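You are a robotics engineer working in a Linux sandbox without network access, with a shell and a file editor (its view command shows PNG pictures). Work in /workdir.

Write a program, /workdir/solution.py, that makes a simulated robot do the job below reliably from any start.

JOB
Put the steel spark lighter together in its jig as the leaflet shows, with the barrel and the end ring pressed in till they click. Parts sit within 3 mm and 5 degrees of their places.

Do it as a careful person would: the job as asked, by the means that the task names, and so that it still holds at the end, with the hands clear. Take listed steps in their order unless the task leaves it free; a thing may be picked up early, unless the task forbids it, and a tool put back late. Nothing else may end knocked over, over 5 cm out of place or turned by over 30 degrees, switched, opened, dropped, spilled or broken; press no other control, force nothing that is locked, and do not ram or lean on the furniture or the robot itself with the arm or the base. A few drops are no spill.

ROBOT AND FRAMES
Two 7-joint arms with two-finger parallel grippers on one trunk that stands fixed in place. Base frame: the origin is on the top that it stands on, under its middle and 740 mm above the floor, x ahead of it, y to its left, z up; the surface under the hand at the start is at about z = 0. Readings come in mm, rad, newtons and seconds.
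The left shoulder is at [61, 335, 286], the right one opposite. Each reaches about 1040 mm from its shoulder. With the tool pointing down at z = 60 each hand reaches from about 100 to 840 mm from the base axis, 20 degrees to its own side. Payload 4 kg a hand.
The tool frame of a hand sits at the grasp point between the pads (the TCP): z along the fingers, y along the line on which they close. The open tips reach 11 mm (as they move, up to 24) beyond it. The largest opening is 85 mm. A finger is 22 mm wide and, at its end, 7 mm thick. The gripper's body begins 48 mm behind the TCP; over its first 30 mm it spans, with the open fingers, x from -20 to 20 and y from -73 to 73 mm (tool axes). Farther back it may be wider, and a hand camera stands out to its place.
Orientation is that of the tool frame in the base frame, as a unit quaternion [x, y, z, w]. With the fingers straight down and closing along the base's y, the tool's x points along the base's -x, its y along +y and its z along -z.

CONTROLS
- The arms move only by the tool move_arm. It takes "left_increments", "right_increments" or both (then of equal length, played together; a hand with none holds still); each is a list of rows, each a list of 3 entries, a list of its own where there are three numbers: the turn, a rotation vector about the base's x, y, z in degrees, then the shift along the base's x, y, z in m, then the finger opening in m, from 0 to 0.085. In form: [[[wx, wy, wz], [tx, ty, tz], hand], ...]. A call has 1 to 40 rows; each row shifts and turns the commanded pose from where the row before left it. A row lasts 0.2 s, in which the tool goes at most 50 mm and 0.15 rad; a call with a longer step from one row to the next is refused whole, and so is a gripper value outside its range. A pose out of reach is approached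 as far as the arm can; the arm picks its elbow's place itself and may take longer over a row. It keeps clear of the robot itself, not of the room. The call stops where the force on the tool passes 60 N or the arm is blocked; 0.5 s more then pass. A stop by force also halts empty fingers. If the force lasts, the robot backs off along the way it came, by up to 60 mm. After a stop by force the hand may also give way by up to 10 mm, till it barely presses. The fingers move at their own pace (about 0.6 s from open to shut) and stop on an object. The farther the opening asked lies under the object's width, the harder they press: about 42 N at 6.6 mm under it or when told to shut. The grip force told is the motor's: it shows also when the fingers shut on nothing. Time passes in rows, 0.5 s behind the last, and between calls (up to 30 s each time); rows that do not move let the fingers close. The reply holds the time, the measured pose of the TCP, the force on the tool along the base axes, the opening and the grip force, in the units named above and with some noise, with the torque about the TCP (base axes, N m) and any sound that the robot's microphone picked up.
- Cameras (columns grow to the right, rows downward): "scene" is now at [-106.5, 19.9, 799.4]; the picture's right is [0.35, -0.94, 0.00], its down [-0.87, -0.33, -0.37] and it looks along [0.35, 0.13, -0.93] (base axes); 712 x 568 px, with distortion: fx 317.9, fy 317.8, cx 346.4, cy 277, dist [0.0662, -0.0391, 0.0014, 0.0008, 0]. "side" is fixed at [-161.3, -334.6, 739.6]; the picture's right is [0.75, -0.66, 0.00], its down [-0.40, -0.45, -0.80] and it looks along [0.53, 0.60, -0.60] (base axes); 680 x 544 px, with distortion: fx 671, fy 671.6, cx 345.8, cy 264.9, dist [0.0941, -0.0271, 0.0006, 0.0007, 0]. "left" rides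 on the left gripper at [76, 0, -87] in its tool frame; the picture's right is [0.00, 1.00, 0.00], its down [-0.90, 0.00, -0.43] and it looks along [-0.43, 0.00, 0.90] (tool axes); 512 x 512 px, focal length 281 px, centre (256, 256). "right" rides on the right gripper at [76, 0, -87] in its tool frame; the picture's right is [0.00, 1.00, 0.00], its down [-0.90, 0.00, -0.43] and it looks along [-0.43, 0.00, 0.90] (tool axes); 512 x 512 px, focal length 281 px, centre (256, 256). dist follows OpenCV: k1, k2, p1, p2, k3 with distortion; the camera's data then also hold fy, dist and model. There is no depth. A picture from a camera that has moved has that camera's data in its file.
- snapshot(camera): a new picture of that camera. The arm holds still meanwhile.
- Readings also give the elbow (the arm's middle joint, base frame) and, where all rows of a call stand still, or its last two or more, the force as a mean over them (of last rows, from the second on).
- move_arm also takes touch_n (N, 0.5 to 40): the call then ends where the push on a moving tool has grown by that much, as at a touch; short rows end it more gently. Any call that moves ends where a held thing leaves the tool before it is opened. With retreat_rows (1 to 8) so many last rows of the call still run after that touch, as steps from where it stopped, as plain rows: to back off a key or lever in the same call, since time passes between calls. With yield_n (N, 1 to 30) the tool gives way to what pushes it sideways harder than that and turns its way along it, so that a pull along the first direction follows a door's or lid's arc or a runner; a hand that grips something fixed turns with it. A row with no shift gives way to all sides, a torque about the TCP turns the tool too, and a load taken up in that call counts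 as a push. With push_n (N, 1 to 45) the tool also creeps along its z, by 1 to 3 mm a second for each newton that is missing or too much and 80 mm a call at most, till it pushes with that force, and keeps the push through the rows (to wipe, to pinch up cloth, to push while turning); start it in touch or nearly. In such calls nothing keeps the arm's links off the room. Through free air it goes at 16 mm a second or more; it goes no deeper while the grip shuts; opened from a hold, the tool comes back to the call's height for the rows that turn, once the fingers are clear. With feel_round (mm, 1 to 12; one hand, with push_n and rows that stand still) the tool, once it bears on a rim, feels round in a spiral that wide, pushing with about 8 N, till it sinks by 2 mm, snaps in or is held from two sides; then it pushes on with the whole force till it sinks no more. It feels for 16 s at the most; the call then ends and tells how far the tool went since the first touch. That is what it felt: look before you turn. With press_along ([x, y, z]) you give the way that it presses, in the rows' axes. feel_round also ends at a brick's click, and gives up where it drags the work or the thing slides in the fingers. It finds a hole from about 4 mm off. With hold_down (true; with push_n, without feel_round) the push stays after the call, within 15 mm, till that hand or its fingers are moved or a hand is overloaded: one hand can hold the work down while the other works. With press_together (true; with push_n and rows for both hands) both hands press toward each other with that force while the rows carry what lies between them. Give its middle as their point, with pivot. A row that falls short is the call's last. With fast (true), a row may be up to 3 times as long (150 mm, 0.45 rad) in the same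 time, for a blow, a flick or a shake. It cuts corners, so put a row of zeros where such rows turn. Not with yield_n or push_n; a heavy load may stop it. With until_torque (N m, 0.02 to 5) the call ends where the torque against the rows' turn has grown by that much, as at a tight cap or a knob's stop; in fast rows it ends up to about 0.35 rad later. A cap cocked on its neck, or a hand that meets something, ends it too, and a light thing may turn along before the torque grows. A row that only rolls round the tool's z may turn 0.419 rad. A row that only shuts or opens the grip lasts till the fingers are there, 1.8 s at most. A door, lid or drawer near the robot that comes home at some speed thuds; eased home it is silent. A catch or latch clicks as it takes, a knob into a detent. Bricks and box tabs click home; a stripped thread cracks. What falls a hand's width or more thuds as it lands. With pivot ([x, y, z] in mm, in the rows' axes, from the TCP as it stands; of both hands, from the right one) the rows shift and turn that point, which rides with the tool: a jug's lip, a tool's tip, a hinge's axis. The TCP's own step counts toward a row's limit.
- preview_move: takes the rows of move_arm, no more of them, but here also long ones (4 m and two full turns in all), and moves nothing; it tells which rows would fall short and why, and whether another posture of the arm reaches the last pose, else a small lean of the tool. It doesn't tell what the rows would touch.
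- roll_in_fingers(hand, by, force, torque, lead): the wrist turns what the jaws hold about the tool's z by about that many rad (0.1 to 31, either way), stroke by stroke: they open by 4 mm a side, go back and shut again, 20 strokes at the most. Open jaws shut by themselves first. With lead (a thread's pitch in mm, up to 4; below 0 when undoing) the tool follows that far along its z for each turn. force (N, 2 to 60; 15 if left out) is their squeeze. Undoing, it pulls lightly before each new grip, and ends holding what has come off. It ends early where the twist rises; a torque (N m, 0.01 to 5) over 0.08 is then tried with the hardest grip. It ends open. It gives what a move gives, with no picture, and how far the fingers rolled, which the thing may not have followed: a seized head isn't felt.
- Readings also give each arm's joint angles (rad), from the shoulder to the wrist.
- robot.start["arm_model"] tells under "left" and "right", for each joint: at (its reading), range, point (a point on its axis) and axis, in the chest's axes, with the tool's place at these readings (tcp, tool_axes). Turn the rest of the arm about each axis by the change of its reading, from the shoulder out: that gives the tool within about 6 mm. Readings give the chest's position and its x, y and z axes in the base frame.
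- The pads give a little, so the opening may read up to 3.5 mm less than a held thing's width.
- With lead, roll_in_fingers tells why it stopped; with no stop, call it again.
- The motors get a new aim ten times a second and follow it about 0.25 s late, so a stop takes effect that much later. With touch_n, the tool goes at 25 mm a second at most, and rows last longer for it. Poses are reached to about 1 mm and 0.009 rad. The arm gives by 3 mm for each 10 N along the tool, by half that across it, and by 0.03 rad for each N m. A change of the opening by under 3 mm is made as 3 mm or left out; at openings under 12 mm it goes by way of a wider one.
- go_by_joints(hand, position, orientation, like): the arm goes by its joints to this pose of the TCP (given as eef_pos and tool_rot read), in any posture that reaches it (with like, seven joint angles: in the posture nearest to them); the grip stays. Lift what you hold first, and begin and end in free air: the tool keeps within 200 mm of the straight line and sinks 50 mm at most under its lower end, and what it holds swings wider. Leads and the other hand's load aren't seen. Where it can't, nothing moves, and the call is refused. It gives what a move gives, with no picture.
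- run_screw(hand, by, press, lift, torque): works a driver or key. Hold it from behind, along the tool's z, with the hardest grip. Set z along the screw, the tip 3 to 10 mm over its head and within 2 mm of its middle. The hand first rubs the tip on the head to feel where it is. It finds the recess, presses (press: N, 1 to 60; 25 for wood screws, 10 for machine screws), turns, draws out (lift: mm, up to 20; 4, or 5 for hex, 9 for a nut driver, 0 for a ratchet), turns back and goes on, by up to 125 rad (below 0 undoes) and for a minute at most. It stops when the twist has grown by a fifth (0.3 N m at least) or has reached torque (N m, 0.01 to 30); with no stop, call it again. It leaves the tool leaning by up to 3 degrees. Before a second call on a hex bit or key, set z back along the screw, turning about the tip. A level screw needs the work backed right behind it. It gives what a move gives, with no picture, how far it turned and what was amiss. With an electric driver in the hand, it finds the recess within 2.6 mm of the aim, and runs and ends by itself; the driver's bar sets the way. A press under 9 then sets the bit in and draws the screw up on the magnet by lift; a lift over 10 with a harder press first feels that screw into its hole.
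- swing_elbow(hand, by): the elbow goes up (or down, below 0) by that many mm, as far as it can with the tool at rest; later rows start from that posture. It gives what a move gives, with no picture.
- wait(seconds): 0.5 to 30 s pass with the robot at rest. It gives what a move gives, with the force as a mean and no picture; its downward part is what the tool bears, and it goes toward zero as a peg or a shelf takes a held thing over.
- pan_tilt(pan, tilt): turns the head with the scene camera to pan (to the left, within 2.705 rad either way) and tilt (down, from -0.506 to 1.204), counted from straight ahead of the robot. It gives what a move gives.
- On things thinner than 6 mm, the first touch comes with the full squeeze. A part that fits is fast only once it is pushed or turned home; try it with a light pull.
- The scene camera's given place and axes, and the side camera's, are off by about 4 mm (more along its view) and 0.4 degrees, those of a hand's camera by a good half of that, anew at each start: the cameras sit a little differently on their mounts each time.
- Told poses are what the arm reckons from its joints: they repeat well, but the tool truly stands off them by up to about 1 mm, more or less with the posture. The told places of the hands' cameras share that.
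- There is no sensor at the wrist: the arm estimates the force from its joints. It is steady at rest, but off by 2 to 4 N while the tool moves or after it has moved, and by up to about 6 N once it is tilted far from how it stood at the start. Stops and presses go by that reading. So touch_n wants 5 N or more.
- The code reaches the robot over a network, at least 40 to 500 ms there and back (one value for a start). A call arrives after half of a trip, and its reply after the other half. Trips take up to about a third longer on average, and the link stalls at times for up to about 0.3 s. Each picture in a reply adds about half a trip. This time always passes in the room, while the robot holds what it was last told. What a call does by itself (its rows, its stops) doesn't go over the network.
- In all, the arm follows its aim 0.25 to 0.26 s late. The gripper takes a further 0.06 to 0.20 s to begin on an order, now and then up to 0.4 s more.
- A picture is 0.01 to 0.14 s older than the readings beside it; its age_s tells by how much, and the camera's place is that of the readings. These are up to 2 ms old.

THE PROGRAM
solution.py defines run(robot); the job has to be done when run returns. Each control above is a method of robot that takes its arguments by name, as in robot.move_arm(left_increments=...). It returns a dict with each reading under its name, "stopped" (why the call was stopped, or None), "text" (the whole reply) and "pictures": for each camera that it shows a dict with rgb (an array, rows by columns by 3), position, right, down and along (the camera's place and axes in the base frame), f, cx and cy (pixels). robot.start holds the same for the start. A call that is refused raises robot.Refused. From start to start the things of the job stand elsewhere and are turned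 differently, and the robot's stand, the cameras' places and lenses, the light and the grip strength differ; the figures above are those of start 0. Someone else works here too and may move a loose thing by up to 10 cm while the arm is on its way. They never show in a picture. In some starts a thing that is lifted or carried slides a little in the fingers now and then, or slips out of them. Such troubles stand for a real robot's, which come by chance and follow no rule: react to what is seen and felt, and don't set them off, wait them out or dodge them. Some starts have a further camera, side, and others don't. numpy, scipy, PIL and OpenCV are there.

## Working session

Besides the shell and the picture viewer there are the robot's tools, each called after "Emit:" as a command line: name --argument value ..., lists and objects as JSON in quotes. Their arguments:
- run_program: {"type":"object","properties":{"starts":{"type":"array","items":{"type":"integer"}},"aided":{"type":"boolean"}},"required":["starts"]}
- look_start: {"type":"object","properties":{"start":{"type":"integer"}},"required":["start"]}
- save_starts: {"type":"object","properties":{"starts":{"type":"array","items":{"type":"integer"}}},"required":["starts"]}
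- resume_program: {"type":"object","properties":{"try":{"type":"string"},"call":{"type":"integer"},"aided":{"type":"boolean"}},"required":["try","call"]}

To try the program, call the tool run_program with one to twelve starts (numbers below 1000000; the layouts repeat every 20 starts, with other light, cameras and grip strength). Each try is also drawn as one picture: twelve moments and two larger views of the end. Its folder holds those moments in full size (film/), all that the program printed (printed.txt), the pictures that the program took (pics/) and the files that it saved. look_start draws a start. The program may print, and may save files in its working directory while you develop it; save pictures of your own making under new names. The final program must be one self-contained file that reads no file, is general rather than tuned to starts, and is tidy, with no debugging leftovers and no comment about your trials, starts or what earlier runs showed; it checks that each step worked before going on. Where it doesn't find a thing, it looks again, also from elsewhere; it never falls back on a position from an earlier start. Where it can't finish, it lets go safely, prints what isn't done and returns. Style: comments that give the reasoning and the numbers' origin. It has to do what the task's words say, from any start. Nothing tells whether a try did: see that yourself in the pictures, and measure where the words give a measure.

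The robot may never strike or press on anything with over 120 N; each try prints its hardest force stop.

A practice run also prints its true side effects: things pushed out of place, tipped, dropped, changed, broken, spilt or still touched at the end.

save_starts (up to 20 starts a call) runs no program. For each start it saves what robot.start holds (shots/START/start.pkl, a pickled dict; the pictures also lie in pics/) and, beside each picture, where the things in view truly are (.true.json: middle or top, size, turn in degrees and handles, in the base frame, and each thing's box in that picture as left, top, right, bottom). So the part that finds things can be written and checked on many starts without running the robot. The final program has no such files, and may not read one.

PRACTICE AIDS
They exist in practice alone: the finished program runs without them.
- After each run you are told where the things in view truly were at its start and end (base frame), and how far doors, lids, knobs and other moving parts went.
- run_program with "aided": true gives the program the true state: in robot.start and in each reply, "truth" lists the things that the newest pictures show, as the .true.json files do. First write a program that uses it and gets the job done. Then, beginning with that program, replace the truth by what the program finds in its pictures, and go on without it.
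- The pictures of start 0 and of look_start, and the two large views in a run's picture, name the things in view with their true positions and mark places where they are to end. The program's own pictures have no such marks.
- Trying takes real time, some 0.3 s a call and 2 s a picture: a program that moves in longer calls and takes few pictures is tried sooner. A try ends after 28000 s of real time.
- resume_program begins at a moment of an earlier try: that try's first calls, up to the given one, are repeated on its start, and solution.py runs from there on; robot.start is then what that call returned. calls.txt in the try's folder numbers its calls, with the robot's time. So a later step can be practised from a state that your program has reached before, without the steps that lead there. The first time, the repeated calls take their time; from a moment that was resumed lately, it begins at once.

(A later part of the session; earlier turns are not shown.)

Emit:
run_program --starts '[54,29,37,40]' --aided true

```text
start 54: the program ran to its end; ended at 315 s after 135 calls; force stops 0; side effects: none; picture: runs/013_start54/film.png
truly, at the start (base frame, mm): finger grip middle [239.0, -12.0, 23.0], turned 97.0 degrees; long electrode middle [367.0, 278.0, 54.0], turned -90.0 degrees; piezo crystal middle [202.0, 259.0, 20.0], turned 155.0 degrees; striker slug middle [295.0, -136.0, 18.0], turned -97.0 degrees; push plunger middle [379.0, 42.0, 37.0], turned 161.0 degrees; steel barrel middle [367.0, 218.0, 82.0], turned -90.0 degrees; end ring middle [228.0, 176.0, 17.0], turned 28.0 degrees; upright jig middle [315.0, 120.0, 57.0], turned -90.0 degrees; spark lighter leaflet middle [546.0, 143.0, 133.0], turned -91.0 degrees; spark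 lighter board middle [305.0, 120.0, 28.0], turned -90.0 degrees
truly, at the end (base frame, mm): finger grip middle [315.0, 120.0, 109.0], turned 90.0 degrees; long electrode middle [315.0, 120.0, 72.0], turned -117.0 degrees; piezo crystal middle [202.0, 259.0, 20.0], turned 155.0 degrees; striker slug middle [295.0, -136.0, 18.0], turned -97.0 degrees; push plunger middle [379.0, 42.0, 37.0], turned 161.0 degrees; steel barrel middle [315.0, 120.0, 96.0], turned -119.0 degrees; end ring middle [228.0, 176.0, 17.0], turned 28.0 degrees; upright jig middle [315.0, 120.0, 57.0], turned -90.0 degrees; spark lighter board middle [305.0, 120.0, 28.0], turned -90.0 degrees; spark lighter leaflet middle [546.0, 143.0, 133.0], turned -91.0 degrees
#30 t86 survey 2 missing []
#36 t103 inspect grip left [239. -11.  23.] tilt 0 e[0.1 0.5 0.1]/0
#42 t117  pick left cost 1.2 lean 10 pitch 10 gap 23.9
#51 t136  gate ('jig', 92) True h 86.5 F [0.8 0.1 2.5] looks 1
#55 t140  sight grip h 86.6 off [-0.01 -0.32] tilt 0.3 wing 0.4 sup [0.67 0.55] e[0.3 0.  0.5]/0
#60 t152 inspect barrel left [367. 219.  82.] tilt 0 e[-0.3  0.7 -0.1]/0
#66 t167  pick left cost 0.1 lean 0 pitch 0 gap 18.4
#80 t199  gate ('grip', 5) True h -70.9 F [-1.4  1.4  3. ] looks 1
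#84 t204  sight barrel h -70.1 off [0.37 0.37] tilt 0.2 wing 0.3 sup [0.62 0.57 0.61] e[ 0.4 -0.   1.4]/0
   #87 t=212 ['stopped in row 10 (left hand): the force on the tool changed by as much as was asked; the commanded pose now l']
   #88 t=215 ['heard: snap']
#92 t220  sight barrel h -71.1 off [-0.13  0.33] tilt 0.2 wing 0.7 sup [0.63 0.55 0.6 ] e[0.2 0.2 1.5]/0
#92 t220  press barrel ['heard: snap']
#97 t233 inspect electrode left [368. 279.  54.] tilt 0 e[ 0.2  0.9 -0.1]/1
#103 t246  pick left cost 1.2 lean 0 pitch 0 gap 14.0
#115 t270  gate ('barrel', 66) True h 64.3 F [-0.2  0.1  0.3] looks 2
#125 t296 inspect crystal right [202. 258.  20.] tilt 0 e[ 0.1 -1.   0.1]/0
Setback with the crystal: the right hand has no free way.
Setback with the crystal: the right hand has no free way.
Setback with the crystal: the right hand has no free way.
Setback with the crystal: the right hand has no free way.
Setback with the crystal: the right hand has no free way.
Setback with the crystal: the right hand has no free way.
Not done: the crystal is not in its place
Traceback (most recent call last):
  File "solution.py", line 1639, in run
    try: _run(R)
         ~~~~^^^
  File "solution.py", line 1605, in run
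    arm.park()
    ~~~~~~~~^^
  File "solution.py", line 893, in park
    self.travel(self.home)
    ~~~~~~~~~~~^^^^^^^^^^^
  File "solution.py", line 881, in travel
    arrived = self.play(self.route(goal))
                        ~~~~~~~~~~^^^^^^
  File "solution.py", line 876, in route
    raise NoWay(f"the {self.side} hand has no free way")
<run_path>.NoWay: the right hand has no free way

END t=315 calls=135 cpu=21

start 29: the program ran to its end; ended at 592 s after 252 calls; force stops 0; side effects: none; picture: runs/013_start29/film.png
truly, at the start (base frame, mm): finger grip middle [243.0, 58.0, 23.0], turned -127.0 degrees; long electrode middle [418.0, 128.0, 54.0], turned -90.0 degrees; piezo crystal middle [467.0, 53.0, 20.0], turned 121.0 degrees; striker slug middle [438.0, -101.0, 18.0], turned 96.0 degrees; push plunger middle [455.0, -167.0, 37.0], turned 94.0 degrees; steel barrel middle [417.0, 68.0, 82.0], turned -90.0 degrees; end ring middle [255.0, -130.0, 17.0], turned 176.0 degrees; spark lighter leaflet middle [599.0, -34.0, 133.0], turned -87.0 degrees; upright jig middle [365.0, -30.0, 57.0], turned -90.0 degrees; spark lighter board middle [355.0, -30.0, 28.0], turned -90.0 degrees; small burner top middle [450.0, -185.0, 759.0], turned -90.0 degrees; small flame ring middle [430.0, -265.0, 760.0], turned -90.0 degrees; stove knob middle [450.0, -112.0, 762.0], turned -90.0 degrees; small burner cup middle [525.0, -275.0, 766.0], turned -90.0 degrees; spark pin middle [445.0, -52.0, 770.0], turned -90.0 degrees; gas stove board middle [555.0, -30.0, 753.0], turned -90.0 degrees
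truly, at the end (base frame, mm): finger grip middle [365.0, -30.0, 109.0], turned -90.0 degrees; long electrode middle [366.0, -30.0, 72.0], turned -86.0 degrees; piezo crystal middle [366.0, -30.0, 124.0], turned 2.0 degrees; striker slug middle [365.0, -30.0, 140.0], turned 106.0 degrees; push plunger middle [455.0, -166.0, 37.0], turned 94.0 degrees; steel barrel middle [365.0, -30.0, 96.0], turned -105.0 degrees; end ring middle [255.0, -130.0, 17.0], turned 176.0 degrees
rel left [416.  68.  82.] tilt 0 e[-0.7 -0.1 -0.2]/0
#65 t161  pick left cost 0.0 lean 0 pitch 0 gap 18.8
#79 t194  gate ('grip', 5) True h -71.0 F [-0.5  1.4  3.5] looks 1
#83 t199  sight barrel h -70.1 off [ 0.13 -0.11] tilt 0.1 wing -0.6 sup [0.62 0.55 0.62] e[-0.6 -0.   1. ]/0
   #86 t=208 ['stopped in row 11 (left hand): the force on the tool changed by as much as was asked; the commanded pose now l']
   #87 t=211 ['heard: snap']
#91 t215  sight barrel h -71.4 off [-0.28  0.25] tilt 0.2 wing -0.8 sup [0.62 0.56 0.59] e[-0.7  0.7  0.7]/0
#91 t215  press barrel ['heard: snap']
#96 t228 inspect electrode left [416. 128.  54.] tilt 2 e[-1.6 -0.5 -0.2]/1
#102 t241  pick left cost 0.7 lean 2 pitch 0 gap 14.0
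#114 t265  gate ('barrel', 66) True h 64.3 F [0.5 0.3 1.4] looks 2
#125 t293 inspect crystal right [467.  54.  20.] tilt 0 e[ 0.   1.  -0.1]/0
#131 t306  pick right cost 0.4 lean 0 pitch 0 gap 14.0
#144 t331  gate ('barrel', 142) True h 136.0 F [0.3 0.1 0.4] looks 2
#153 t351 inspect slug right [ 438. -100.   18.] tilt 0 e[-0.3  0.7  0.2]/0
#160 t372  pick left cost 0.3 lean 0 pitch 0 gap 14.0
#173 t394  gate ('barrel', 142) True h 137.4 F [-0.6  2.  -0.6] looks 2
#183 t420 inspect plunger right [ 455. -166.   38.] tilt 0 e[0.  1.2 0.8]/0
Setback with the plunger: the left hand has no free way.
#190 t437 survey 2 missing []
#195 t450 inspect plunger right [ 455. -166.   38.] tilt 0 e[-0.   1.3  0.8]/0
Setback with the plunger: the left hand has no free way.
#202 t468 survey 2 missing []
#207 t480 inspect plunger right [ 455. -166.   38.] tilt 0 e[0.1 1.2 0.5]/0
Setback with the plunger: the left hand has no free way.
#214 t498 survey 2 missing []
#220 t513 inspect plunger right [ 455. -166.   38.] tilt 0 e[0.  1.3 0.6]/0
Setback with the plunger: the left hand has no free way.
#227 t530 survey 2 missing []
#232 t543 inspect plunger right [ 455. -166.   38.] tilt 0 e[-0.   1.1  0.5]/0
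#238 t558  pick right cost 0.4 lean 0 pitch 0 gap 10.8
   #239 t=560 ['stopped in row 7 (right hand): the held thing left the tool; the commanded pose is now the measured one']
Setback with the plunger: the right hand was stopped on its way (stopped in row 7 (right hand): the held thing left the tool; the commanded pose is now the measured one).
#246 t573 survey 2 missing []
#251 t586 inspect plunger right [ 455. -165.   37.] tilt 0 e[0.4 0.6 0.1]/0
Setback with the plunger: the left hand has no free way.
Not done: the plunger is not in its place
END t=592 calls=252 cpu=40

start 37: the program ran to its end; ended at 22 s after 10 calls; force stops 0; side effects: none; picture: runs/013_start37/film.png
truly, at the start (base frame, mm): finger grip middle [462.0, 99.0, 23.0], turned 15.0 degrees; long electrode middle [418.0, 228.0, 54.0], turned -90.0 degrees; piezo crystal middle [293.0, 71.0, 20.0], turned 85.0 degrees; striker slug middle [324.0, -45.0, 18.0], turned 157.0 degrees; push plunger middle [448.0, -82.0, 37.0], turned 136.0 degrees; steel barrel middle [417.0, 168.0, 82.0], turned -90.0 degrees; end ring middle [279.0, 2.0, 17.0], turned 156.0 degrees; upright jig middle [365.0, 70.0, 57.0], turned -90.0 degrees; spark lighter leaflet middle [613.0, 71.0, 133.0], turned -90.0 degrees; spark lighter board middle [355.0, 70.0, 28.0], turned -90.0 degrees
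truly, at the end (base frame, mm): finger grip middle [462.0, 99.0, 23.0], turned 15.0 degrees; long electrode middle [418.0, 228.0, 54.0], turned -90.0 degrees; piezo crystal middle [293.0, 71.0, 20.0], turned 85.0 degrees; striker slug middle [324.0, -45.0, 18.0], turned 157.0 degrees; push plunger middle [448.0, -82.0, 37.0], turned 136.0 degrees; steel barrel middle [417.0, 168.0, 82.0], turned -90.0 degrees; end ring middle [279.0, 2.0, 17.0], turned 156.0 degrees
Not done: the board wasn't found
END t=21 calls=10 cpu=1

start 40: the program ran to its end; ended at 215 s after 95 calls; force stops 0; side effects: none; picture: runs/013_start40/film.png
truly, at the start (base frame, mm): finger grip middle [256.0, 320.0, 23.0], turned 69.0 degrees; long electrode middle [367.0, 278.0, 54.0], turned -90.0 degrees; piezo crystal middle [212.0, 205.0, 20.0], turned -91.0 degrees; striker slug middle [419.0, 83.0, 18.0], turned 100.0 degrees; push plunger middle [439.0, -81.0, 26.0], turned 89.0 degrees; steel barrel middle [367.0, 218.0, 82.0], turned -90.0 degrees; end ring middle [265.0, 197.0, 17.0], turned -124.0 degrees; upright jig middle [315.0, 120.0, 57.0], turned -90.0 degrees; spark lighter leaflet middle [565.0, 120.0, 133.0], turned -90.0 degrees; spark lighter board middle [305.0, 120.0, 28.0], turned -90.0 degrees
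truly, at the end (base frame, mm): finger grip middle [256.0, 320.0, 23.0], turned 69.0 degrees; long electrode middle [367.0, 278.0, 54.0], turned -90.0 degrees; piezo crystal middle [212.0, 205.0, 20.0], turned -91.0 degrees; striker slug middle [419.0, 83.0, 18.0], turned 100.0 degrees; push plunger middle [439.0, -81.0, 26.0], turned 89.0 degrees; steel barrel middle [367.0, 218.0, 82.0], turned -90.0 degrees; end ring middle [265.0, 197.0, 17.0], turned -124.0 degrees
#28 t77 survey 2 missing []
#33 t89 inspect grip left [256. 319.  23.] tilt 0 e[-0.  -0.5  0.2]/0
Setback with the grip: the right hand has no free way.
#40 t103 survey 2 missing []
#45 t114 inspect grip left [256. 320.  23.] tilt 1 e[ 0.4 -0.4  0.5]/0
Setback with the grip: the right hand has no free way.
#52 t127 survey 2 missing []
#57 t138 inspect grip left [256. 320.  24.] tilt 1 e[ 0.2 -0.   0.5]/0
Setback with the grip: the right hand has no free way.
#64 t151 survey 2 missing []
#69 t161 inspect grip left [256. 320.  23.] tilt 1 e[ 0.2 -0.3  0.3]/0
Setback with the grip: the right hand has no free way.
#76 t175 survey 2 missing []
#81 t186 inspect grip left [256. 320.  23.] tilt 1 e[ 0.1 -0.2  0.2]/0
Setback with the grip: the right hand has no free way.
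#88 t199 survey 2 missing []
#94 t212 inspect grip left [256. 320.  23.] tilt 1 e[-0.1 -0.2  0. ]/0
Setback with the grip: the right hand has no free way.
Not done: the grip is not in its place
END t=215 calls=95 cpu=18
```

```bash
cd /workdir && ls && ls src dev runs && wc -l src/*.py && cat mk.sh
```

```text
__pycache__
a.png
b.png
calls.py
dev
m_side.png
m_side2.png
mk.sh
mont.py
pics
runs
sc.py
shots
solution.py
src
start0
t1.py
t10.py
t2.py
t3.py
t4.py
t5.py
t6.py
t7.py
t8.py
t9.py
tab.py
dev:
base.py
collect.py
hooks.py
rec.py
ut.py

runs:
002_start0
003_start0
004_start0
005_start14
006_start14
007_start13
008_start17
009_start1
009_start10
010_start22
010_start23
010_start26
010_start27
010_start28
010_start32
010_start33
010_start35
010_start36
010_start38
011_start14
012_start31
012_start34
013_start29
013_start37
013_start40
013_start54

src:
10_geometry.py
20_shapes.py
30_fit.py
35_find.py
40_arms.py
50_grasp.py
60_job.py
  216 src/10_geometry.py
   68 src/20_shapes.py
  218 src/30_fit.py
  180 src/35_find.py
  223 src/40_arms.py
  213 src/50_grasp.py
  487 src/60_job.py
 1605 total
#!/bin/sh
# mk.sh [verbosity]: dev build
cat src/*.py dev/rec.py dev/hooks.py | sed "s/^VERB = 1/VERB = ${1:-1}/" > solution.py && python -m py_compile solution.py
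```

```bash
cd /workdir && cat src/10_geometry.py src/20_shapes.py
```

```text
import collections
import contextlib
import functools
import itertools

import cv2
import numpy as np
from scipy.spatial.transform import Rotation

X, Y, Z = np.eye(3)


# --------------------------------------------------------------------------
# Frames (4 x 4 matrices, mm) and solids
# --------------------------------------------------------------------------

def unit(v):
    return v / np.maximum(np.linalg.norm(v, axis=-1, keepdims=True), 1e-9)


def angle(a, b):
    """Degrees between two directions."""
    return float(np.degrees(np.arccos(np.clip(unit(a) @ unit(b), -1, 1))))


def frame(rotation=None, origin=(0, 0, 0)):
    T = np.eye(4)
    if rotation is not None:
        T[:3, :3] = rotation
    T[:3, 3] = origin
    return T


def shift(*offset):
    return frame(None, np.ravel(offset))


def turn(axis, degrees):
    return frame(Rotation.from_rotvec(unit(axis) * np.radians(degrees)).as_matrix())


def swing(a, b):
    """The shortest turn that takes direction a to direction b."""
    axis = np.cross(a, b)
    return turn(axis if np.linalg.norm(axis) > 1e-9 else X, angle(a, b))


def about(point, T):
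    return shift(point) @ T @ shift(-np.asarray(point))


def inv(T):
    return frame(T[:3, :3].T, -T[:3, :3].T @ T[:3, 3])


def apply(T, points):
    return np.asarray(points, float) @ T[:3, :3].T + T[:3, 3]


def turn_vector(A, B):
    """The rotation vector (rad, base axes) that takes frame A's axes to B's."""
    return Rotation.from_matrix(B[:3, :3] @ A[:3, :3].T).as_rotvec()


def heading(v):
    return float(np.degrees(np.arctan2(v[1], v[0])))


def wrap(degrees, period=360):
    return (degrees + period / 2) % period - period / 2


def spaced(a, b, step):
    """Points about `step` apart on the segment from a to b, without its ends."""
    n = max(1, int(np.linalg.norm(b - a) / step))
    return a + (np.arange(n)[:, None] + 0.5) / n * (b - a)


class Solid:
    """An anticlockwise outline, turned about z (r, z) or drawn along y (x, z).

    `marks` lists the corners of the outline that show as edges in a picture,
    `colour` names the colour class that the solid has, if it has one.
    """

    def __init__(self, outline, y=None, marks=None, colour=None):
        self.outline = np.array(outline, float)
        self.y = y
        self.marks = range(len(outline)) if marks is None else marks
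        self.colour = colour
        (u0, z0), (u1, z1) = self.outline.min(0), self.outline.max(0)
        self.low = np.array([u0, y[0], z0] if y else [-u1, -u1, z0])
        self.high = np.array([u1, y[1], z1] if y else [u1, u1, z1])
        self.corners = np.vstack([[(u, y[0], z), (u, y[1], z)] if y else circle(u, z, 2.5)[0] for u, z in self.outline])

    def sides(self):
        return zip(self.outline, np.roll(self.outline, -1, 0))

    def distance(self, points, reach):
        """Signed distance of each point; anything beyond `reach` reads as `reach`."""
        result = np.full(len(points), float(reach))
        near = np.all((points > self.low - reach) & (points < self.high + reach), 1)
        if not near.any():
            return result
        x, y, z = points[near].T
        u = x if self.y else np.hypot(x, y)
        squared, inside = np.full(len(u), np.inf), np.zeros(len(u), bool)
        for (u0, z0), (u1, z1) in self.sides():
            if not self.y and u0 == u1 == 0:
                continue
            du, dz = u1 - u0, z1 - z0
            t = np.clip(((u - u0) * du + (z - z0) * dz) / (du * du + dz * dz), 0, 1)
            squared = np.minimum(squared, (u - u0 - t * du) ** 2 + (z - z0 - t * dz) ** 2)
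            if dz:
                inside ^= ((z0 > z) != (z1 > z)) & (u < u0 + (z - z0) * du / dz)
        d = np.sqrt(squared) * np.where(inside, -1, 1)
        if self.y:
            side = np.maximum(self.y[0] - y, y - self.y[1])
            d = np.where((d > 0) & (side > 0), np.hypot(d, side), np.maximum(d, side))
        result[near] = np.minimum(d, reach)
        return result

    def skin(self, step):
        """Points on the surface, about `step` apart, the corners among them."""
        profile = np.vstack([np.vstack([a, spaced(a, b, step)]) for a, b in self.sides()])
        if self.y:
            xs, ys, zs = (np.linspace(a, b, 2 + int((b - a) / step)) for a, b in zip(self.low, self.high))
            ends = np.array(list(itertools.product(xs[1:-1], self.y, zs[1:-1]))).reshape(-1, 3)
            return np.vstack([[(u, y, z) for u, z in profile for y in ys], ends[self.distance(ends, 1) <= 0]])
        return np.vstack([circle(r, z, step)[0] for r, z in profile if r > 0])

    def edges(self, eye, step):
        """Points and tangents of the creases and of the outline as seen from `eye`."""
        curves, lines = [], []
        if self.y:
            for a, b in self.sides():
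                lines += [((a[0], y, a[1]), (b[0], y, b[1])) for y in self.y if len(self.marks)]
            for u, z in self.outline[list(self.marks)]:
                lines.append(((u, self.y[0], z), (u, self.y[1], z)))
        else:
            curves = [circle(r, z, step) for r, z in self.outline[list(self.marks)] if r > 0]
            for (r0, z0), (r1, z1) in self.sides():
                if z1 - z0 < 2 or r0 == 0:
                    continue
                # The sight line grazes a cone where it stands square to its normal.
                grazing = (r0 + (r1 - r0) / (z1 - z0) * (eye[2] - z0)) / max(np.hypot(*eye[:2]), 1e-6)
                if abs(grazing) < 1:
                    for a in np.arctan2(eye[1], eye[0]) + np.arccos(grazing) * np.array([-1, 1]):
                        c, s = np.cos(a), np.sin(a)
                        lines.append(((r0 * c, r0 * s, z0), (r1 * c, r1 * s, z1)))
        for a, b in np.array(lines, float):
            points = spaced(a, b, step)
            curves.append((points, np.tile(unit(b - a), (len(points), 1))))
        return curves


def circle(r, z, step):
    a = np.linspace(0, 2 * np.pi, max(8, int(2 * np.pi * r / step)), endpoint=False)
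    c, s = np.cos(a), np.sin(a)
    return np.c_[r * c, r * s, z + 0 * a], np.c_[-s, c, 0 * a]


def box(x, y, z, **options):
    return Solid([(x[0], z[0]), (x[1], z[0]), (x[1], z[1]), (x[0], z[1])], sorted(y), **options)


def rod(r, z, **options):
    return Solid([(0, z[0]), (r, z[0]), (r, z[1]), (0, z[1])], **options)


class Body:
    """Solids at a pose in the base frame."""

    def __init__(self, name, solids, T=None):
        self.name, self.solids = name, solids
        self.T = np.eye(4) if T is None else T
        self.low = np.min([s.low for s in solids], 0)
        self.high = np.max([s.high for s in solids], 0)

    def at(self, T):
        return Body(self.name, self.solids, T)

    @property
    def foot(self):
        return self.T[:3, 3]

    @property
    def axis(self):
        return self.T[:3, 2]

    @property
    def middle(self):
        return apply(self.T, (self.low + self.high) / 2)

    @property
    def top(self):
        return apply(self.T, (0, 0, self.high[2]))

    @property
    def tilt(self):
        return angle(self.axis, Z)

    @property
    def corners(self):
        return apply(self.T, np.vstack([s.corners for s in self.solids]))

    def skin(self, step):
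        return apply(self.T, np.vstack([s.skin(step) for s in self.solids]))

    def distance(self, points, reach):
        local = apply(inv(self.T), points)
        result = np.full(len(points), float(reach))
        near = np.all((local > self.low - reach) & (local < self.high + reach), 1)
        if near.any():
            result[near] = np.min([s.distance(local[near], reach) for s in self.solids], 0)
        return result


# --------------------------------------------------------------------------
# The kit and the robot. All sizes (mm) are measured in close hand-camera
# pictures. A part's origin is the middle of its foot, z runs up its axis.
# --------------------------------------------------------------------------

def wing(sign):
    outline = [(11.5, 12.1), (17, 15.8), (20.9, 16.3), (25.7, 16.3), (30.5, 13.8), (31.9, 15.3), (27.2, 21.2), (19.7, 23), (11.5, 23.3)]
    return Solid([(sign * x, z) for x, z in outline][::sign], (-5.1, 5.1), marks=[5, 6] if sign > 0 else [3, 2], colour="red")


SHAPES = {name: Body(name, solids) for name, solids in {
    "jig": [rod(47.8, (0, 11.6), marks=[1, 2], colour="grey"),
            Solid([(7, 11.6), (17, 11.6), (17.1, 91.7), (13.7, 91.9), (13.5, 86), (7, 86)], marks=[1, 2, 3, 5], colour="grey")],
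    "grip": [Solid([(7, 0), (11.9, 0.3), (11.9, 23.7), (10.2, 24), (10.2, 5), (7, 5)], marks=[0, 1, 2, 3, 5], colour="red"),
             wing(1), wing(-1)],
    "barrel": [Solid([(4, 0), (6, 0), (6, 76), (9.5, 77), (9.5, 141.8), (8, 142), (8, 80), (4, 80)], marks=[1, 3, 4, 5], colour="grey")],
    "electrode": [Solid([(0, 0), (0.7, 0), (0.7, 5), (3.5, 9), (3.5, 76), (0, 76)], marks=[], colour="grey"),
                  Solid([(0, 76), (7, 76.2), (7, 85.8), (2.8, 86), (0, 86)], marks=[1, 2, 3], colour="grey")],
    "crystal": [Solid([(0, 0), (4.4, 0), (6.9, 0.3), (6.9, 17.7), (4.4, 18), (0, 18)], marks=[1, 2, 3, 4], colour="yellow")],
    "slug": [Solid([(0, 0), (6.85, 0.3), (6.85, 13.7), (0, 14)], colour="black")],
    "plunger": [Solid([(0, 0), (6.9, 0.5), (6.9, 14.6), (5.2, 15), (5.2, 44.5), (0, 44.5)], marks=[1, 2]),
                Solid([(0, 44.5), (5.5, 44.5), (5.5, 49.7), (4.4, 51.9), (0, 53)], marks=[1, 3], colour="red")],
    "ring": [Solid([(10, 0), (12.35, 0.3), (12.35, 11.7), (5.8, 12), (5.8, 8), (10, 8)], marks=[0, 1, 2, 3], colour="black")],
    # The board with its rack and its holder block; x points away from the robot.
    "board": [box((-120, 120), (-280, 280), (0, 11)),
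              box((44.5, 80.5), (75.5, 180.5), (11, 56)),
              box((28, 64), (-223, -187), (11, 27))],
    # The leaflet stands like a tent; its origin is the middle of its front edge.
    "leaflet": [Solid([(0, 0), (193, 0), (96.5, 265)], (-210, 210))],
    # Nothing is known of the room behind the leaflet, so the arms keep out of it.
    "wall": [box((193, 600), (-2000, 2000), (0, 2000))],
    "table": [box((-2000, 2000), (-2000, 2000), (-100, 0))],
    # The head's mast with its foot plate, and the columns that the arms stand on.
    "robot": [Solid([(-110, 0), (80, 0), (80, 125), (20, 135), (-70, 860), (-200, 860)], (-45, 45)),
              box((5, 115), (275, 385), (0, 345)), box((5, 115), (-385, -275), (0, 345))],
}.items()}

DOWN = frame(np.diag([-1.0, 1.0, -1.0]))
LENS = np.array([76, 0, -87.0])


def fingertip(gap):
    """How far the tips reach beyond the TCP at that gap, as found by touching the table."""
    return float(np.interp(gap, [0, 14, 25, 45, 65, 85], [23.9, 24.4, 23.7, 22.1, 17.6, 11.1]))


@functools.lru_cache(None)
def hand_shape(gap):
    """The hand's envelope in the tool frame: fingers first, the camera last."""
    t, g = fingertip(gap), gap / 2
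    solids = [box((-x, x), (side * g, side * y), z) for x, y, z in [
        (11, g + 7.5, (t - 6, t)), (11, g + 14.5, (t - 36, t - 5)),
        (14, min(g + 36, 75), (t - 52, t - 36)), (18, 75, (-92, t - 50))] for side in (1, -1)]
    return Body("hand", solids + [
        box((-20, 20), (-42, 42), (-100, -48)), rod(40, (-340, -98)), box((-56, -31), (-32, 32), (-118, -80)),
        box((35, 80), (-48, 48), (-166, -135)), box((35, 99), (-12, 12), (-113, -80))])


@functools.lru_cache(None)
def hand_points(gap, steps=(1.8, 1.8, 5, 5) + (12,) * 9):
    """Points on the hand: close together on the fingertips, which go among the small parts."""
    return np.vstack([s.skin(step) for s, step in zip(hand_shape(gap).solids, steps)])


def finger_points(gap):
    return hand_points(gap, (2.5, 2.5, 8, 8))
```

```bash
cd /workdir && cat src/40_arms.py
```

```text
# --------------------------------------------------------------------------
# Arms: reach, routes and moves
# --------------------------------------------------------------------------

class Setback(Exception):
    """A step didn't work out; the message says what was seen or felt."""


class NoWay(Setback):
    """No free route was found, so nothing has moved."""


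# Link lengths from the robot's arm model; a link is at most 50 mm in radius.
UPPER_ARM, FOREARM, WRIST, LINK_RADIUS = 421, 314, 309.5, 50
# The least gap (mm) kept from each thing: about twice the error of its place.
MARGINS = {"table": 1, "board": 1, "leaflet": 4, "wall": 5, "robot": 15, "hand": 15, "link": 15}
PART_MARGIN = 1.2
# Routes keep this much more, and stay above the tallest loose part (the plunger
# on the board, 64 mm), in case someone has put it elsewhere.
ROUTE_ROOM, ROUTE_FLOOR = 12, 75


def eased(A, B, spin, mm, degrees=8):
    """Poses from A to B that start and end slowly, with steps of at most mm and degrees.

    The tool's axis swings the short way while the tool spins about it by `spin`.
    """
    tilt = Rotation.from_matrix(swing(A[:3, 2], B[:3, 2])[:3, :3]).as_rotvec()
    line = (B - A)[:3, 3]
    rows = max(np.linalg.norm(line) / mm, np.hypot(np.degrees(np.linalg.norm(tilt)), spin) / degrees)
    n = int(np.ceil(rows)) + 2
    speeds = np.r_[0.35, 0.7, np.ones(max(n - 3, 0)), 0.7, 0.35] if rows > 1 else np.ones(1)
    return [frame(Rotation.from_rotvec(s * tilt).as_matrix() @ A[:3, :3], A[:3, 3] + s * line) @ turn(Z, s * spin)
            for s in np.cumsum(speeds) / speeds.sum()]


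def clearances(poses, points, obstacles, reach):
    """For each pose, what the points have left over the obstacles' margins, `reach` at the most."""
    points = np.vstack([apply(T, points) for T in poses])
    least = np.full(len(points), float(reach))
    for body in obstacles:
        margin = MARGINS.get(body.name, PART_MARGIN)
        least = np.minimum(least, body.distance(points, reach + margin) - margin)
    return least.reshape(len(poses), -1).min(1)


class Arm:
    """One arm. `readings` and `world` (bodies by name) are shared with the other one."""

    def __init__(self, robot, side, readings, world):
        self.robot, self.side, self.readings, self.world = robot, side, readings, world
        self.sign = 1 if side == "left" else -1
        self.shoulder = np.array([60.0, 330 * self.sign, 286])
        # Out to the side, where the hand is clear of the board and of the other arm's work.
        self.home = shift(340, 530 * self.sign, 335) @ turn(Z, 180) @ DOWN
        self.other = None
        self.opening = 85          # the opening last asked for
        self.load = None           # the held part, in the tool frame
        self.width = 0             # its width between the pads
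        self.mount = np.eye(4)     # from the camera's told pose to its true one
        self.aim = self.T          # the pose last asked for

    def read(self, what):
        return np.array(self.readings[f"{self.side}_{what}"], float)

    @property
    def T(self):
        return frame(Rotation.from_quat(self.read("tool_rot")).as_matrix(), self.read("eef_pos"))

    @property
    def gap(self):
        return int(np.clip(np.round(self.read("finger_gap")), 0, 85))

    @property
    def held(self):
        """The held part in the base frame."""
        return self.load.at(self.T @ self.load.T)

    def holds(self):
        """Whether the gap is the part's width; the pads may give by 3.5 mm."""
        return -3.5 < self.read("finger_gap") - self.width < 2.5

    def posture(self, T):
        """Elbow, wrist and the last joint's roll (degrees) with the elbow held high."""
        wrist = apply(T, (0, 0, -WRIST))
        span, line = np.linalg.norm(wrist - self.shoulder), unit(wrist - self.shoulder)
        along = np.clip((span ** 2 + UPPER_ARM ** 2 - FOREARM ** 2) / (2 * span), -UPPER_ARM, UPPER_ARM)
        elbow = self.shoulder + along * line + np.sqrt(UPPER_ARM ** 2 - along ** 2) * unit(Z - line[2] * line)
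        hinge = np.cross(wrist - elbow, T[:3, 2]) @ T[:3, :3]
        return elbow, wrist, float(np.degrees(np.arctan2(-hinge[0], -hinge[1])))

    def strain(self, T):
        """0 in an easy posture, rising to 1 a little short of the joints' ends."""
        elbow, wrist, roll = self.posture(T)
        span, bend = np.linalg.norm(wrist - self.shoulder), angle(wrist - elbow, T[:3, 2])
        twist = angle(np.cross(elbow - self.shoulder, wrist - elbow), np.cross(wrist - elbow, T[:3, 2]))
        # The joints allow spans of 262 to 722 mm, a bend of 117 and a roll of 175
        # degrees; with the wrist nearly straight, its joints would whip round.
        return max(0, (span - 640) / 65, (330 - span) / 50, (bend - 98) / 12, (45 - bend) / 20,
                   (twist - 70) / 40, (abs(roll) - 125) / 38)

    def effort(self, *poses):
        """The cost of working at these poses; infinite if one of them is out of reach."""
        strain = max(self.strain(T) for T in poses)
        return np.inf if strain > 1 else 2 * strain ** 2 + abs(self.posture(poses[0])[2]) / 300

    def bodies(self, T=None):
        """The arm as an obstacle for the other one: as it stands, or at the pose T."""
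        elbow, T, gap = (self.read("elbow"), self.T, self.gap) if T is None else (self.posture(T)[0], T, 85)
        joints = [self.shoulder, elbow, apply(T, (0, 0, -WRIST))]
        links = [Body("link", [rod(LINK_RADIUS, (-30, np.linalg.norm(b - a) + 30))], shift(a) @ swing(Z, b - a))
                 for a, b in zip(joints, joints[1:])]
        return links + [hand_shape(gap).at(T)]

    def obstacles(self, without=None, other_at=None):
        return [b for b in self.world.values() if b.name != without] + self.other.bodies(other_at)

    def points(self, gap, load=None):
        return hand_points(gap) if load is None else np.vstack([hand_points(gap), load.skin(6)])

    def room(self, poses, gap, obstacles, load=None):
        """What the arm has left over the margins at the tightest of the poses."""
        joints = [self.posture(T)[:2] for T in poses]
        bones = np.vstack([np.vstack([np.linspace(self.shoulder, e, 9)[4:], np.linspace(e, w, 9)]) for e, w in joints])
        tall = [b for b in obstacles if b.name in MARGINS]
        least = clearances([np.eye(4)], bones, tall, LINK_RADIUS + ROUTE_ROOM)[0] - LINK_RADIUS
        return least if least < 0 else min(least, clearances(poses, self.points(gap, load), obstacles, ROUTE_ROOM).min())

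    def note(self, reply):
        """Take in a reply. False if its call ended early."""
        self.readings.update(reply)
        self.readings["sounds"] += [line for line in reply["text"].splitlines() if line.startswith("heard")]
        return not reply["stopped"] and "out of reach" not in reply["text"]

    def play(self, poses, rest=0, **options):
        """Run the poses as rows. False if the call ended early."""
        poses = [self.aim] + list(poses)
        poses += poses[-1:] * rest
        rows = [[np.degrees(turn_vector(A, B)).tolist(), ((B - A)[:3, 3] / 1000).tolist(), self.opening / 1000]
                for A, B in zip(poses, poses[1:])]
        whole = all(self.note(self.robot.move_arm(**{self.side + "_increments": rows[i:i + 40]}, **options))
                    for i in range(0, len(rows), 40))
        # Friction makes the tool hunt round its aim by about 0.4 mm and 0.2 degrees.
        # That is averaged out; a bigger miss means that the robot has changed the aim.
        miss = np.r_[(self.T - poses[-1])[:3, 3], turn_vector(poses[-1], self.T)]
        hunting = np.repeat([np.linalg.norm(miss[:3]) < 1.6, np.linalg.norm(miss[3:]) < 0.015], 3)
        self.aim = nudge(miss * np.where(hunting, 0.25, 1), poses[-1][:3, 3]) @ poses[-1]
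        return whole

    def slide(self, goal, mm=15, **options):
        """Go straight to a pose nearby, in rows of that length."""
        left = inv(swing(self.aim[:3, 2], goal[:3, 2]) @ self.aim) @ goal
        return self.play(eased(self.aim, goal, heading(left[:3, 0]), mm), **options)

    def rise(self, height, mm=15):
        return self.slide(shift(0, 0, height) @ self.aim, mm)

    def set_fingers(self, opening):
        self.opening = opening
        self.play([], rest=3)

    def settle(self, goal, point, within):
        """Come down the last 2 mm anew, a few times at most, till `point` (tool frame) is that near sideways."""
        for _ in range(3):
            if np.linalg.norm((apply(goal, point) - apply(self.T, point))[:2]) < within:
                break
            self.play([shift(0, 0, z) @ goal for z in (2, 2, 1.3, 0.6, 0)])

    def route(self, goal):
        """Rows' poses to the goal: direct if that is free, else up, across and down."""
        start = self.aim
        roll = self.posture(start)[2]
        joint = self.sign * np.degrees(self.read("joint angles")[6])
        # The last joint can't pass its ends, so the spin goes the way that keeps it between them.
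        swung = frame((swing(start[:3, 2], goal[:3, 2]) @ start)[:3, :3], goal[:3, 3])
        spin = self.posture(goal)[2] - (joint + wrap(roll - joint) + wrap(self.posture(swung)[2] - roll))
        # Empty fingers change their gap on the way.
        gaps = [self.gap] if self.load else [self.gap, self.opening]
        local, obstacles = self.points(min(gaps), self.load), self.obstacles()
        mm = 25 if self.load else 45
        top = max(start[2, 3], goal[2, 3])
        for height in [None] + list(np.arange(top, max(top, 420) + 1, 20)):
            A, B = (T if height is None else shift(0, 0, height - T[2, 3]) @ T for T in (start, goal))
            across = [A] + eased(A, B, spin, 15)
            if min(apply(T, local)[:, 2].min() for T in across) < ROUTE_FLOOR or max(map(self.strain, across)) > 1.3:
                continue
            if any(self.room(across, gap, obstacles, self.load) < ROUTE_ROOM - 1 for gap in set(gaps)):
                continue
            if self.room(eased(B, goal, 0, 12), gaps[-1], obstacles, self.load) < 0:
                break
            return eased(start, A, 0, mm) + eased(A, B, spin, mm) + eased(B, goal, 0, mm)
        raise NoWay(f"the {self.side} hand has no free way")

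    def travel(self, goal):
        """Go to a pose by a free route, and raise the elbow again, which sags outward in spins."""
        for _ in range(2):
            arrived = self.play(self.route(goal))
            if self.readings["stopped"]:
                raise Setback(f"the {self.side} hand was stopped on its way ({self.readings['stopped']})")
            sag = self.posture(self.T)[0][2] - self.read("elbow")[2]
            if sag > 25:
                self.note(self.robot.swing_elbow(hand=self.side, by=float(sag)))
            if arrived and np.linalg.norm((self.T - goal)[:3, 3]) < 8:
                return
        raise Setback(f"the {self.side} hand fell short of its aim")

    def park(self):
        if np.linalg.norm((self.T - self.home)[:3, 3]) > 10:
            self.travel(self.home)

    def look(self):
        self.note(self.robot.snapshot(camera=self.side))
        fingers = Body("hand", hand_shape(self.gap).solids[:9], self.T)
        return View(self.readings["pictures"][self.side], self.mount, [fingers] + self.other.bodies())


def stance(target, distance, azimuth, elevation, pitch=0, aside=0):
    """The tool pose whose camera sees the target from that way, with the tool pitched toward it."""
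    T = turn(Z, azimuth + 180) @ DOWN @ turn(Y, -pitch)
    eye = target + apply(turn(Z, azimuth) @ turn(Y, -elevation), (distance, aside, 0))
    return shift(eye) @ T @ shift(-LENS)
```

```bash
cd /workdir && cat src/50_grasp.py
```

```text
# --------------------------------------------------------------------------
# Choosing viewpoints, grasps and places to put a part
# --------------------------------------------------------------------------

# Where the pads may bear: the ends of the line of contact (across, up), the width
# there, how much of the line they should cover, and the ways in which they may close.
Handle = collections.namedtuple("Handle", "start end width cover spins")
ROUND = range(0, 360, 15)
HANDLES = {
    # The grip is taken by its hub, between the wings, or else by the wing tips.
    "grip": [Handle((0, 23.7), (0, 0), 24, 11.5, (0, 180, 15, 195, -15, 165)), Handle((-5, 15), (5, 15), 64, 8, (90, 270))],
    "barrel": [Handle((0, 142), (0, 80), 19, 16.5, ROUND)],
    "electrode": [Handle((0, 86), (0, 76), 14, 5.5, ROUND)],
    "crystal": [Handle((0, 18), (0, 0), 14, 8.5, ROUND)],
    "slug": [Handle((0, 14), (0, 0), 14, 6.5, ROUND)],
    "plunger": [Handle((0, 50), (0, 15), 11, 12.5, ROUND)],
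    "ring": [Handle((0, 12), (0, 0), 25, 8.5, ROUND)],
}
# The tool's angles to the part's axis that are tried.
PITCHES = [sign * p for p in (10, 20, 35, 50, 65, 80, 90, 110, 135) for sign in (1, -1)] + [0]
# Farther from upright than this, the hand's body comes too near the table.
MOST_LEAN = 56
# The fingers come down this much wider than the part; the narrower way is for tight spots.
SLACKS = (16, 9)
# A part waits this far above its hole, or the fingertips above a part, while pictures are taken.
HOVER = 20

Grasp = collections.namedtuple("Grasp", "cost arm T load width opening")


def cheapest(options):
    """The options whose first entry, their cost, is finite, in order."""
    return sorted((o for o in options if o[0] < np.inf), key=lambda o: o[0])


def in_sight(eye, point, bodies, spare):
    """Whether the line of sight passes all the bodies with that much to spare."""
    line = spaced(point + unit(eye - point) * 2 * spare, eye, 3)
    return all(b.distance(line, spare).min() >= spare for b in bodies)


def easiest(arm, poses, gap, obstacles):
    """Of these poses, the free one that takes the least effort and the least turning."""
    for _, T in cheapest((arm.effort(T) + np.linalg.norm(turn_vector(arm.T, T)), T) for T in poses):
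        if arm.room([T], gap, obstacles) >= 0:
            return T
    raise Setback(f"the {arm.side} hand can't get over the jig")


def close_views(arms, body):
    """An arm and two poses, 90 mm apart for depth, from which it sees the part from near by."""
    aim = body.middle if body.tilt > 10 else body.top - min(20, body.high[2] / 2) * Z
    options = []
    for arm, azimuth, distance, pitch in itertools.product(arms, range(0, 360, 20), (190, 240, 300), (0, 20, -20)):
        poses = [stance(aim, distance, azimuth, 62 - pitch / 2, pitch, aside) for aside in (-45, 45)]
        options.append((arm.effort(*poses) + distance / 80 + abs(pitch) / 40, arm, poses))
    for _, arm, poses in cheapest(options):
        screens = [b for b in arm.world.values() if b.name not in (body.name, "table", "board")]
        if (all(in_sight(apply(T, LENS), aim, screens, 6) for T in poses)
                and arm.room(poses, 85, arm.obstacles(other_at=arm.other.home)) >= ROUTE_ROOM - 1):
            return arm, poses
    raise Setback(f"no hand can get a close look at the {body.name}")


def side_views(watcher, aim, worker_poses):
    """Poses, the best first, from which the idle hand sees the other one's work from the side."""
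    worker = watcher.other
    hands = [hand_shape(worker.gap).at(T) for T in worker_poses]
    obstacles = watcher.obstacles() + hands
    screens = hands + [b for b in watcher.world.values() if np.linalg.norm((b.middle - aim)[:2]) > 15]
    options = []
    for azimuth, distance, (elevation, pitch) in itertools.product(
            range(0, 360, 15), (210, 250, 290), ((15, 45), (20, 35), (25, 25), (35, 15))):
        T = stance(aim, distance, azimuth, elevation, pitch)
        # Along the line on which the pads close, a finger would hide the part.
        hidden = abs(unit(apply(T, LENS) - aim) @ worker_poses[0][:3, 1])
        options.append((watcher.effort(T) + distance / 80 + elevation / 30 + hidden ** 2, T))
    for _, T in cheapest(options):
        if in_sight(apply(T, LENS), aim, screens, 2) and watcher.room([T], 85, obstacles) >= ROUTE_ROOM - 1:
            yield T


@functools.lru_cache(None)
def placements(handle, pitch):
    """(cost, part's pose in the tool frame) for the ways to lay the handle between the pads."""
    start, end = (np.array([x, 0, z]) for x, z in (handle.start, handle.end))
    tip, result = fingertip(handle.width), []
    for x in np.arange(-15, 16, 3):
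        most = 3
        for depth in np.arange(-7.5, 21):
            held = shift(x, 0, tip - depth) @ inv(DOWN @ turn(Y, pitch)) @ shift(-start)
            line = apply(held, spaced(start, end, 0.5))
            # The last few millimetres of a pad, at its end or its sides, hold less and less.
            hold = ramp(tip - line[:, 2], 0, 4) * ramp(np.abs(line[:, 0]), 11, 8.5)
            contact = min(hold.sum() / 2, handle.cover)
            # Going deeper is worth it only while the pads get more of the part.
            if contact > most + 0.2:
                most = contact
                result.append((3 * (1 - contact / handle.cover) + abs(hold @ line[:, 0] / hold.sum()) / 10, held))
    return cheapest(result)


def free_spots(world, name):
    """The five places on the board that suit best for setting the part down."""
    board, size = world["board"], np.linalg.norm(SHAPES[name].high - SHAPES[name].low) / 2
    spots = apply(board.T, list(itertools.product((-70, -35, 0, 35), range(-200, 201, 50), [11])))
    things = [b for b in world.values() if b.name not in (name, "table", "board")] + [Body("board", board.solids[1:], board.T)]
    room = np.min([b.distance(spots + 5 * Z, size + 45) for b in things], 0)
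    # Both arms work at ease round (330, 0).
    order = np.argsort(np.linalg.norm((spots - (330, 0, 0)) * (1, 0.4, 0), axis=1) / 8 - room)
    return [spots[i] for i in order[:5] if room[i] > size + 5]


def ways_to_rest(name):
    """Whether the part is laid down or stood up, the better way first. The long ones would topple."""
    return [True] if name in RACKED else [False, True]


def rests(load, spots, lying):
    """Poses of the held part on those spots: standing, or lying across the robot's front."""
    pads = unit(load.T[1, :3] * (1, 1, 0))
    for spot, tilt, spin in itertools.product(spots, (90, -90) if lying else (0,), range(0, 360, 30)):
        body = load.at(turn(Z, spin) @ turn(pads, tilt))
        if abs(body.axis[0]) < 0.6:
            yield shift(spot - (*body.middle[:2], body.corners[:, 2].min())) @ body.T


def put_poses(arm, load, seats, lift):
    """(cost, tool pose) for the seats that the arm reaches, also from `lift` mm above, the best first."""
    poses = [seat @ inv(load.T) for seat in seats]
    return cheapest((arm.effort(T, shift(0, 0, lift) @ T) + angle(T[:3, 2], -Z) / 45, T)
                    for T in poses if angle(T[:3, 2], -Z) < MOST_LEAN)


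def put_pose(arm, load, width, seats, lift):
    """The best of those at which the arm is clear of all else; the fingertips' last 5 mm are checked apart."""
    obstacles = arm.obstacles(load.name, arm.other.home)
    for cost, T in put_poses(arm, load, seats, lift):
        if arm.room([shift(0, 0, z) @ T for z in (5, lift)], min(width + SLACKS[0], 85), obstacles) >= 0:
            return cost, T
    return np.inf, None


def hover_height(body, T, opening):
    """How far above T the fingertips are well over the part."""
    return HOVER + max(0, body.corners[:, 2].max() - apply(T, finger_points(opening))[:, 2].min())


def choose_grasp(arms, body, handles, seats, lift):
    """The cheapest grasp with which an arm can both take the part and put it on one of `seats(load)`.

    The first of the arms is preferred. None if there is no such grasp.
    """
    poses = [body.T]
    if body.name in REVERSIBLE:
        poses.append(body.T @ about((0, 0, body.high[2] / 2), turn(X, 180)))
    options = []
    for P, handle, pitch in itertools.product(poses, handles, PITCHES):
        # A round part's x is counted from its steepest way up, so that the pads can close level.
        zero = heading(P[2, :3]) if handle.spins is ROUND and body.tilt > 4 else 0
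        for spin in handle.spins:
            T = P @ turn(Z, zero + spin) @ inv(placements(handle, pitch)[0][1])
            lean, skew = angle(T[:3, 2], -Z), abs(angle(T[:3, 1], Z) - 90)
            if lean < MOST_LEAN and skew < 22:
                cost = (lean + abs(pitch) + 2 * skew) / 30 + handles.index(handle) + abs(np.sin(np.radians(2 * spin))) * (
                    handle.spins is not ROUND)
                options += [(cost + arm.effort(T, shift(0, 0, 40) @ T) + 0.3 * i, arm, P @ turn(Z, zero + spin), handle, pitch)
                            for i, arm in enumerate(arms)]
    best, puts = Grasp(np.inf, *[None] * 5), {}
    for cost, arm, P, handle, pitch in cheapest(options):
        if cost >= best.cost:
            break
        obstacles = arm.obstacles(body.name, arm.other.home)
        spun = inv(P) @ body.T if handle.spins is not ROUND else np.eye(4)
        key = (arm.side, handle, pitch, round(heading(spun[:3, 0])))
        if key not in puts:
            puts[key] = deliverable(arm, body, handle, pitch, spun, seats, lift)
        if not puts[key]:
            continue
        for slack in SLACKS:
            opening = min(handle.width + slack, 85)
            tools = [P @ inv(held) for _, held in puts[key]]
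            spare = np.minimum(*(clearances(tools, finger_points(gap), obstacles, 3) for gap in (handle.width, opening)))
            totals = [cost + extra + (3 - s) / 5 + (SLACKS[0] - slack) / 15 if s >= 0 else np.inf
                      for (extra, _), s in zip(puts[key], spare)]
            i = int(np.argmin(totals))
            if totals[i] < best.cost:
                way = [shift(0, 0, z) @ tools[i] for z in np.linspace(0, hover_height(body, tools[i], opening), 5)]
                if arm.room(way, opening, obstacles + [body]) >= 0:
                    best = Grasp(totals[i], arm, tools[i], body.at(puts[key][i][1] @ spun), handle.width, opening)
    return best if best.arm else None


def deliverable(arm, body, handle, pitch, spun, seats, lift):
    """Those placements, with their cost, that let the arm bring the part to one of the seats."""
    options = placements(handle, pitch)
    load = body.at(options[0][1] @ spun)
    reachable = put_poses(arm, load, seats(load), lift)
    if not reachable:
        return []
    # How near the fingertips come to the seat is the same from all sides.
    seat = reachable[0][1] @ options[0][1]
    near = [b for b in arm.world.values() if b.name in ("table", "board", "jig", *HANDLES) and b.name != body.name
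            and (b.name in MARGINS or np.linalg.norm((b.foot - seat[:3, 3])[:2]) < 10)]
    spare = clearances([seat @ inv(held) for _, held in options], finger_points(handle.width), near, 1)
    options = [o for o, s in zip(options, spare) if s >= 0.2]
    if not options:
        return []
    load = body.at(options[0][1] @ spun)
    cost = put_pose(arm, load, handle.width, seats(load), lift)[0]
    return [(extra + cost, held) for extra, held in options if cost < np.inf]
```

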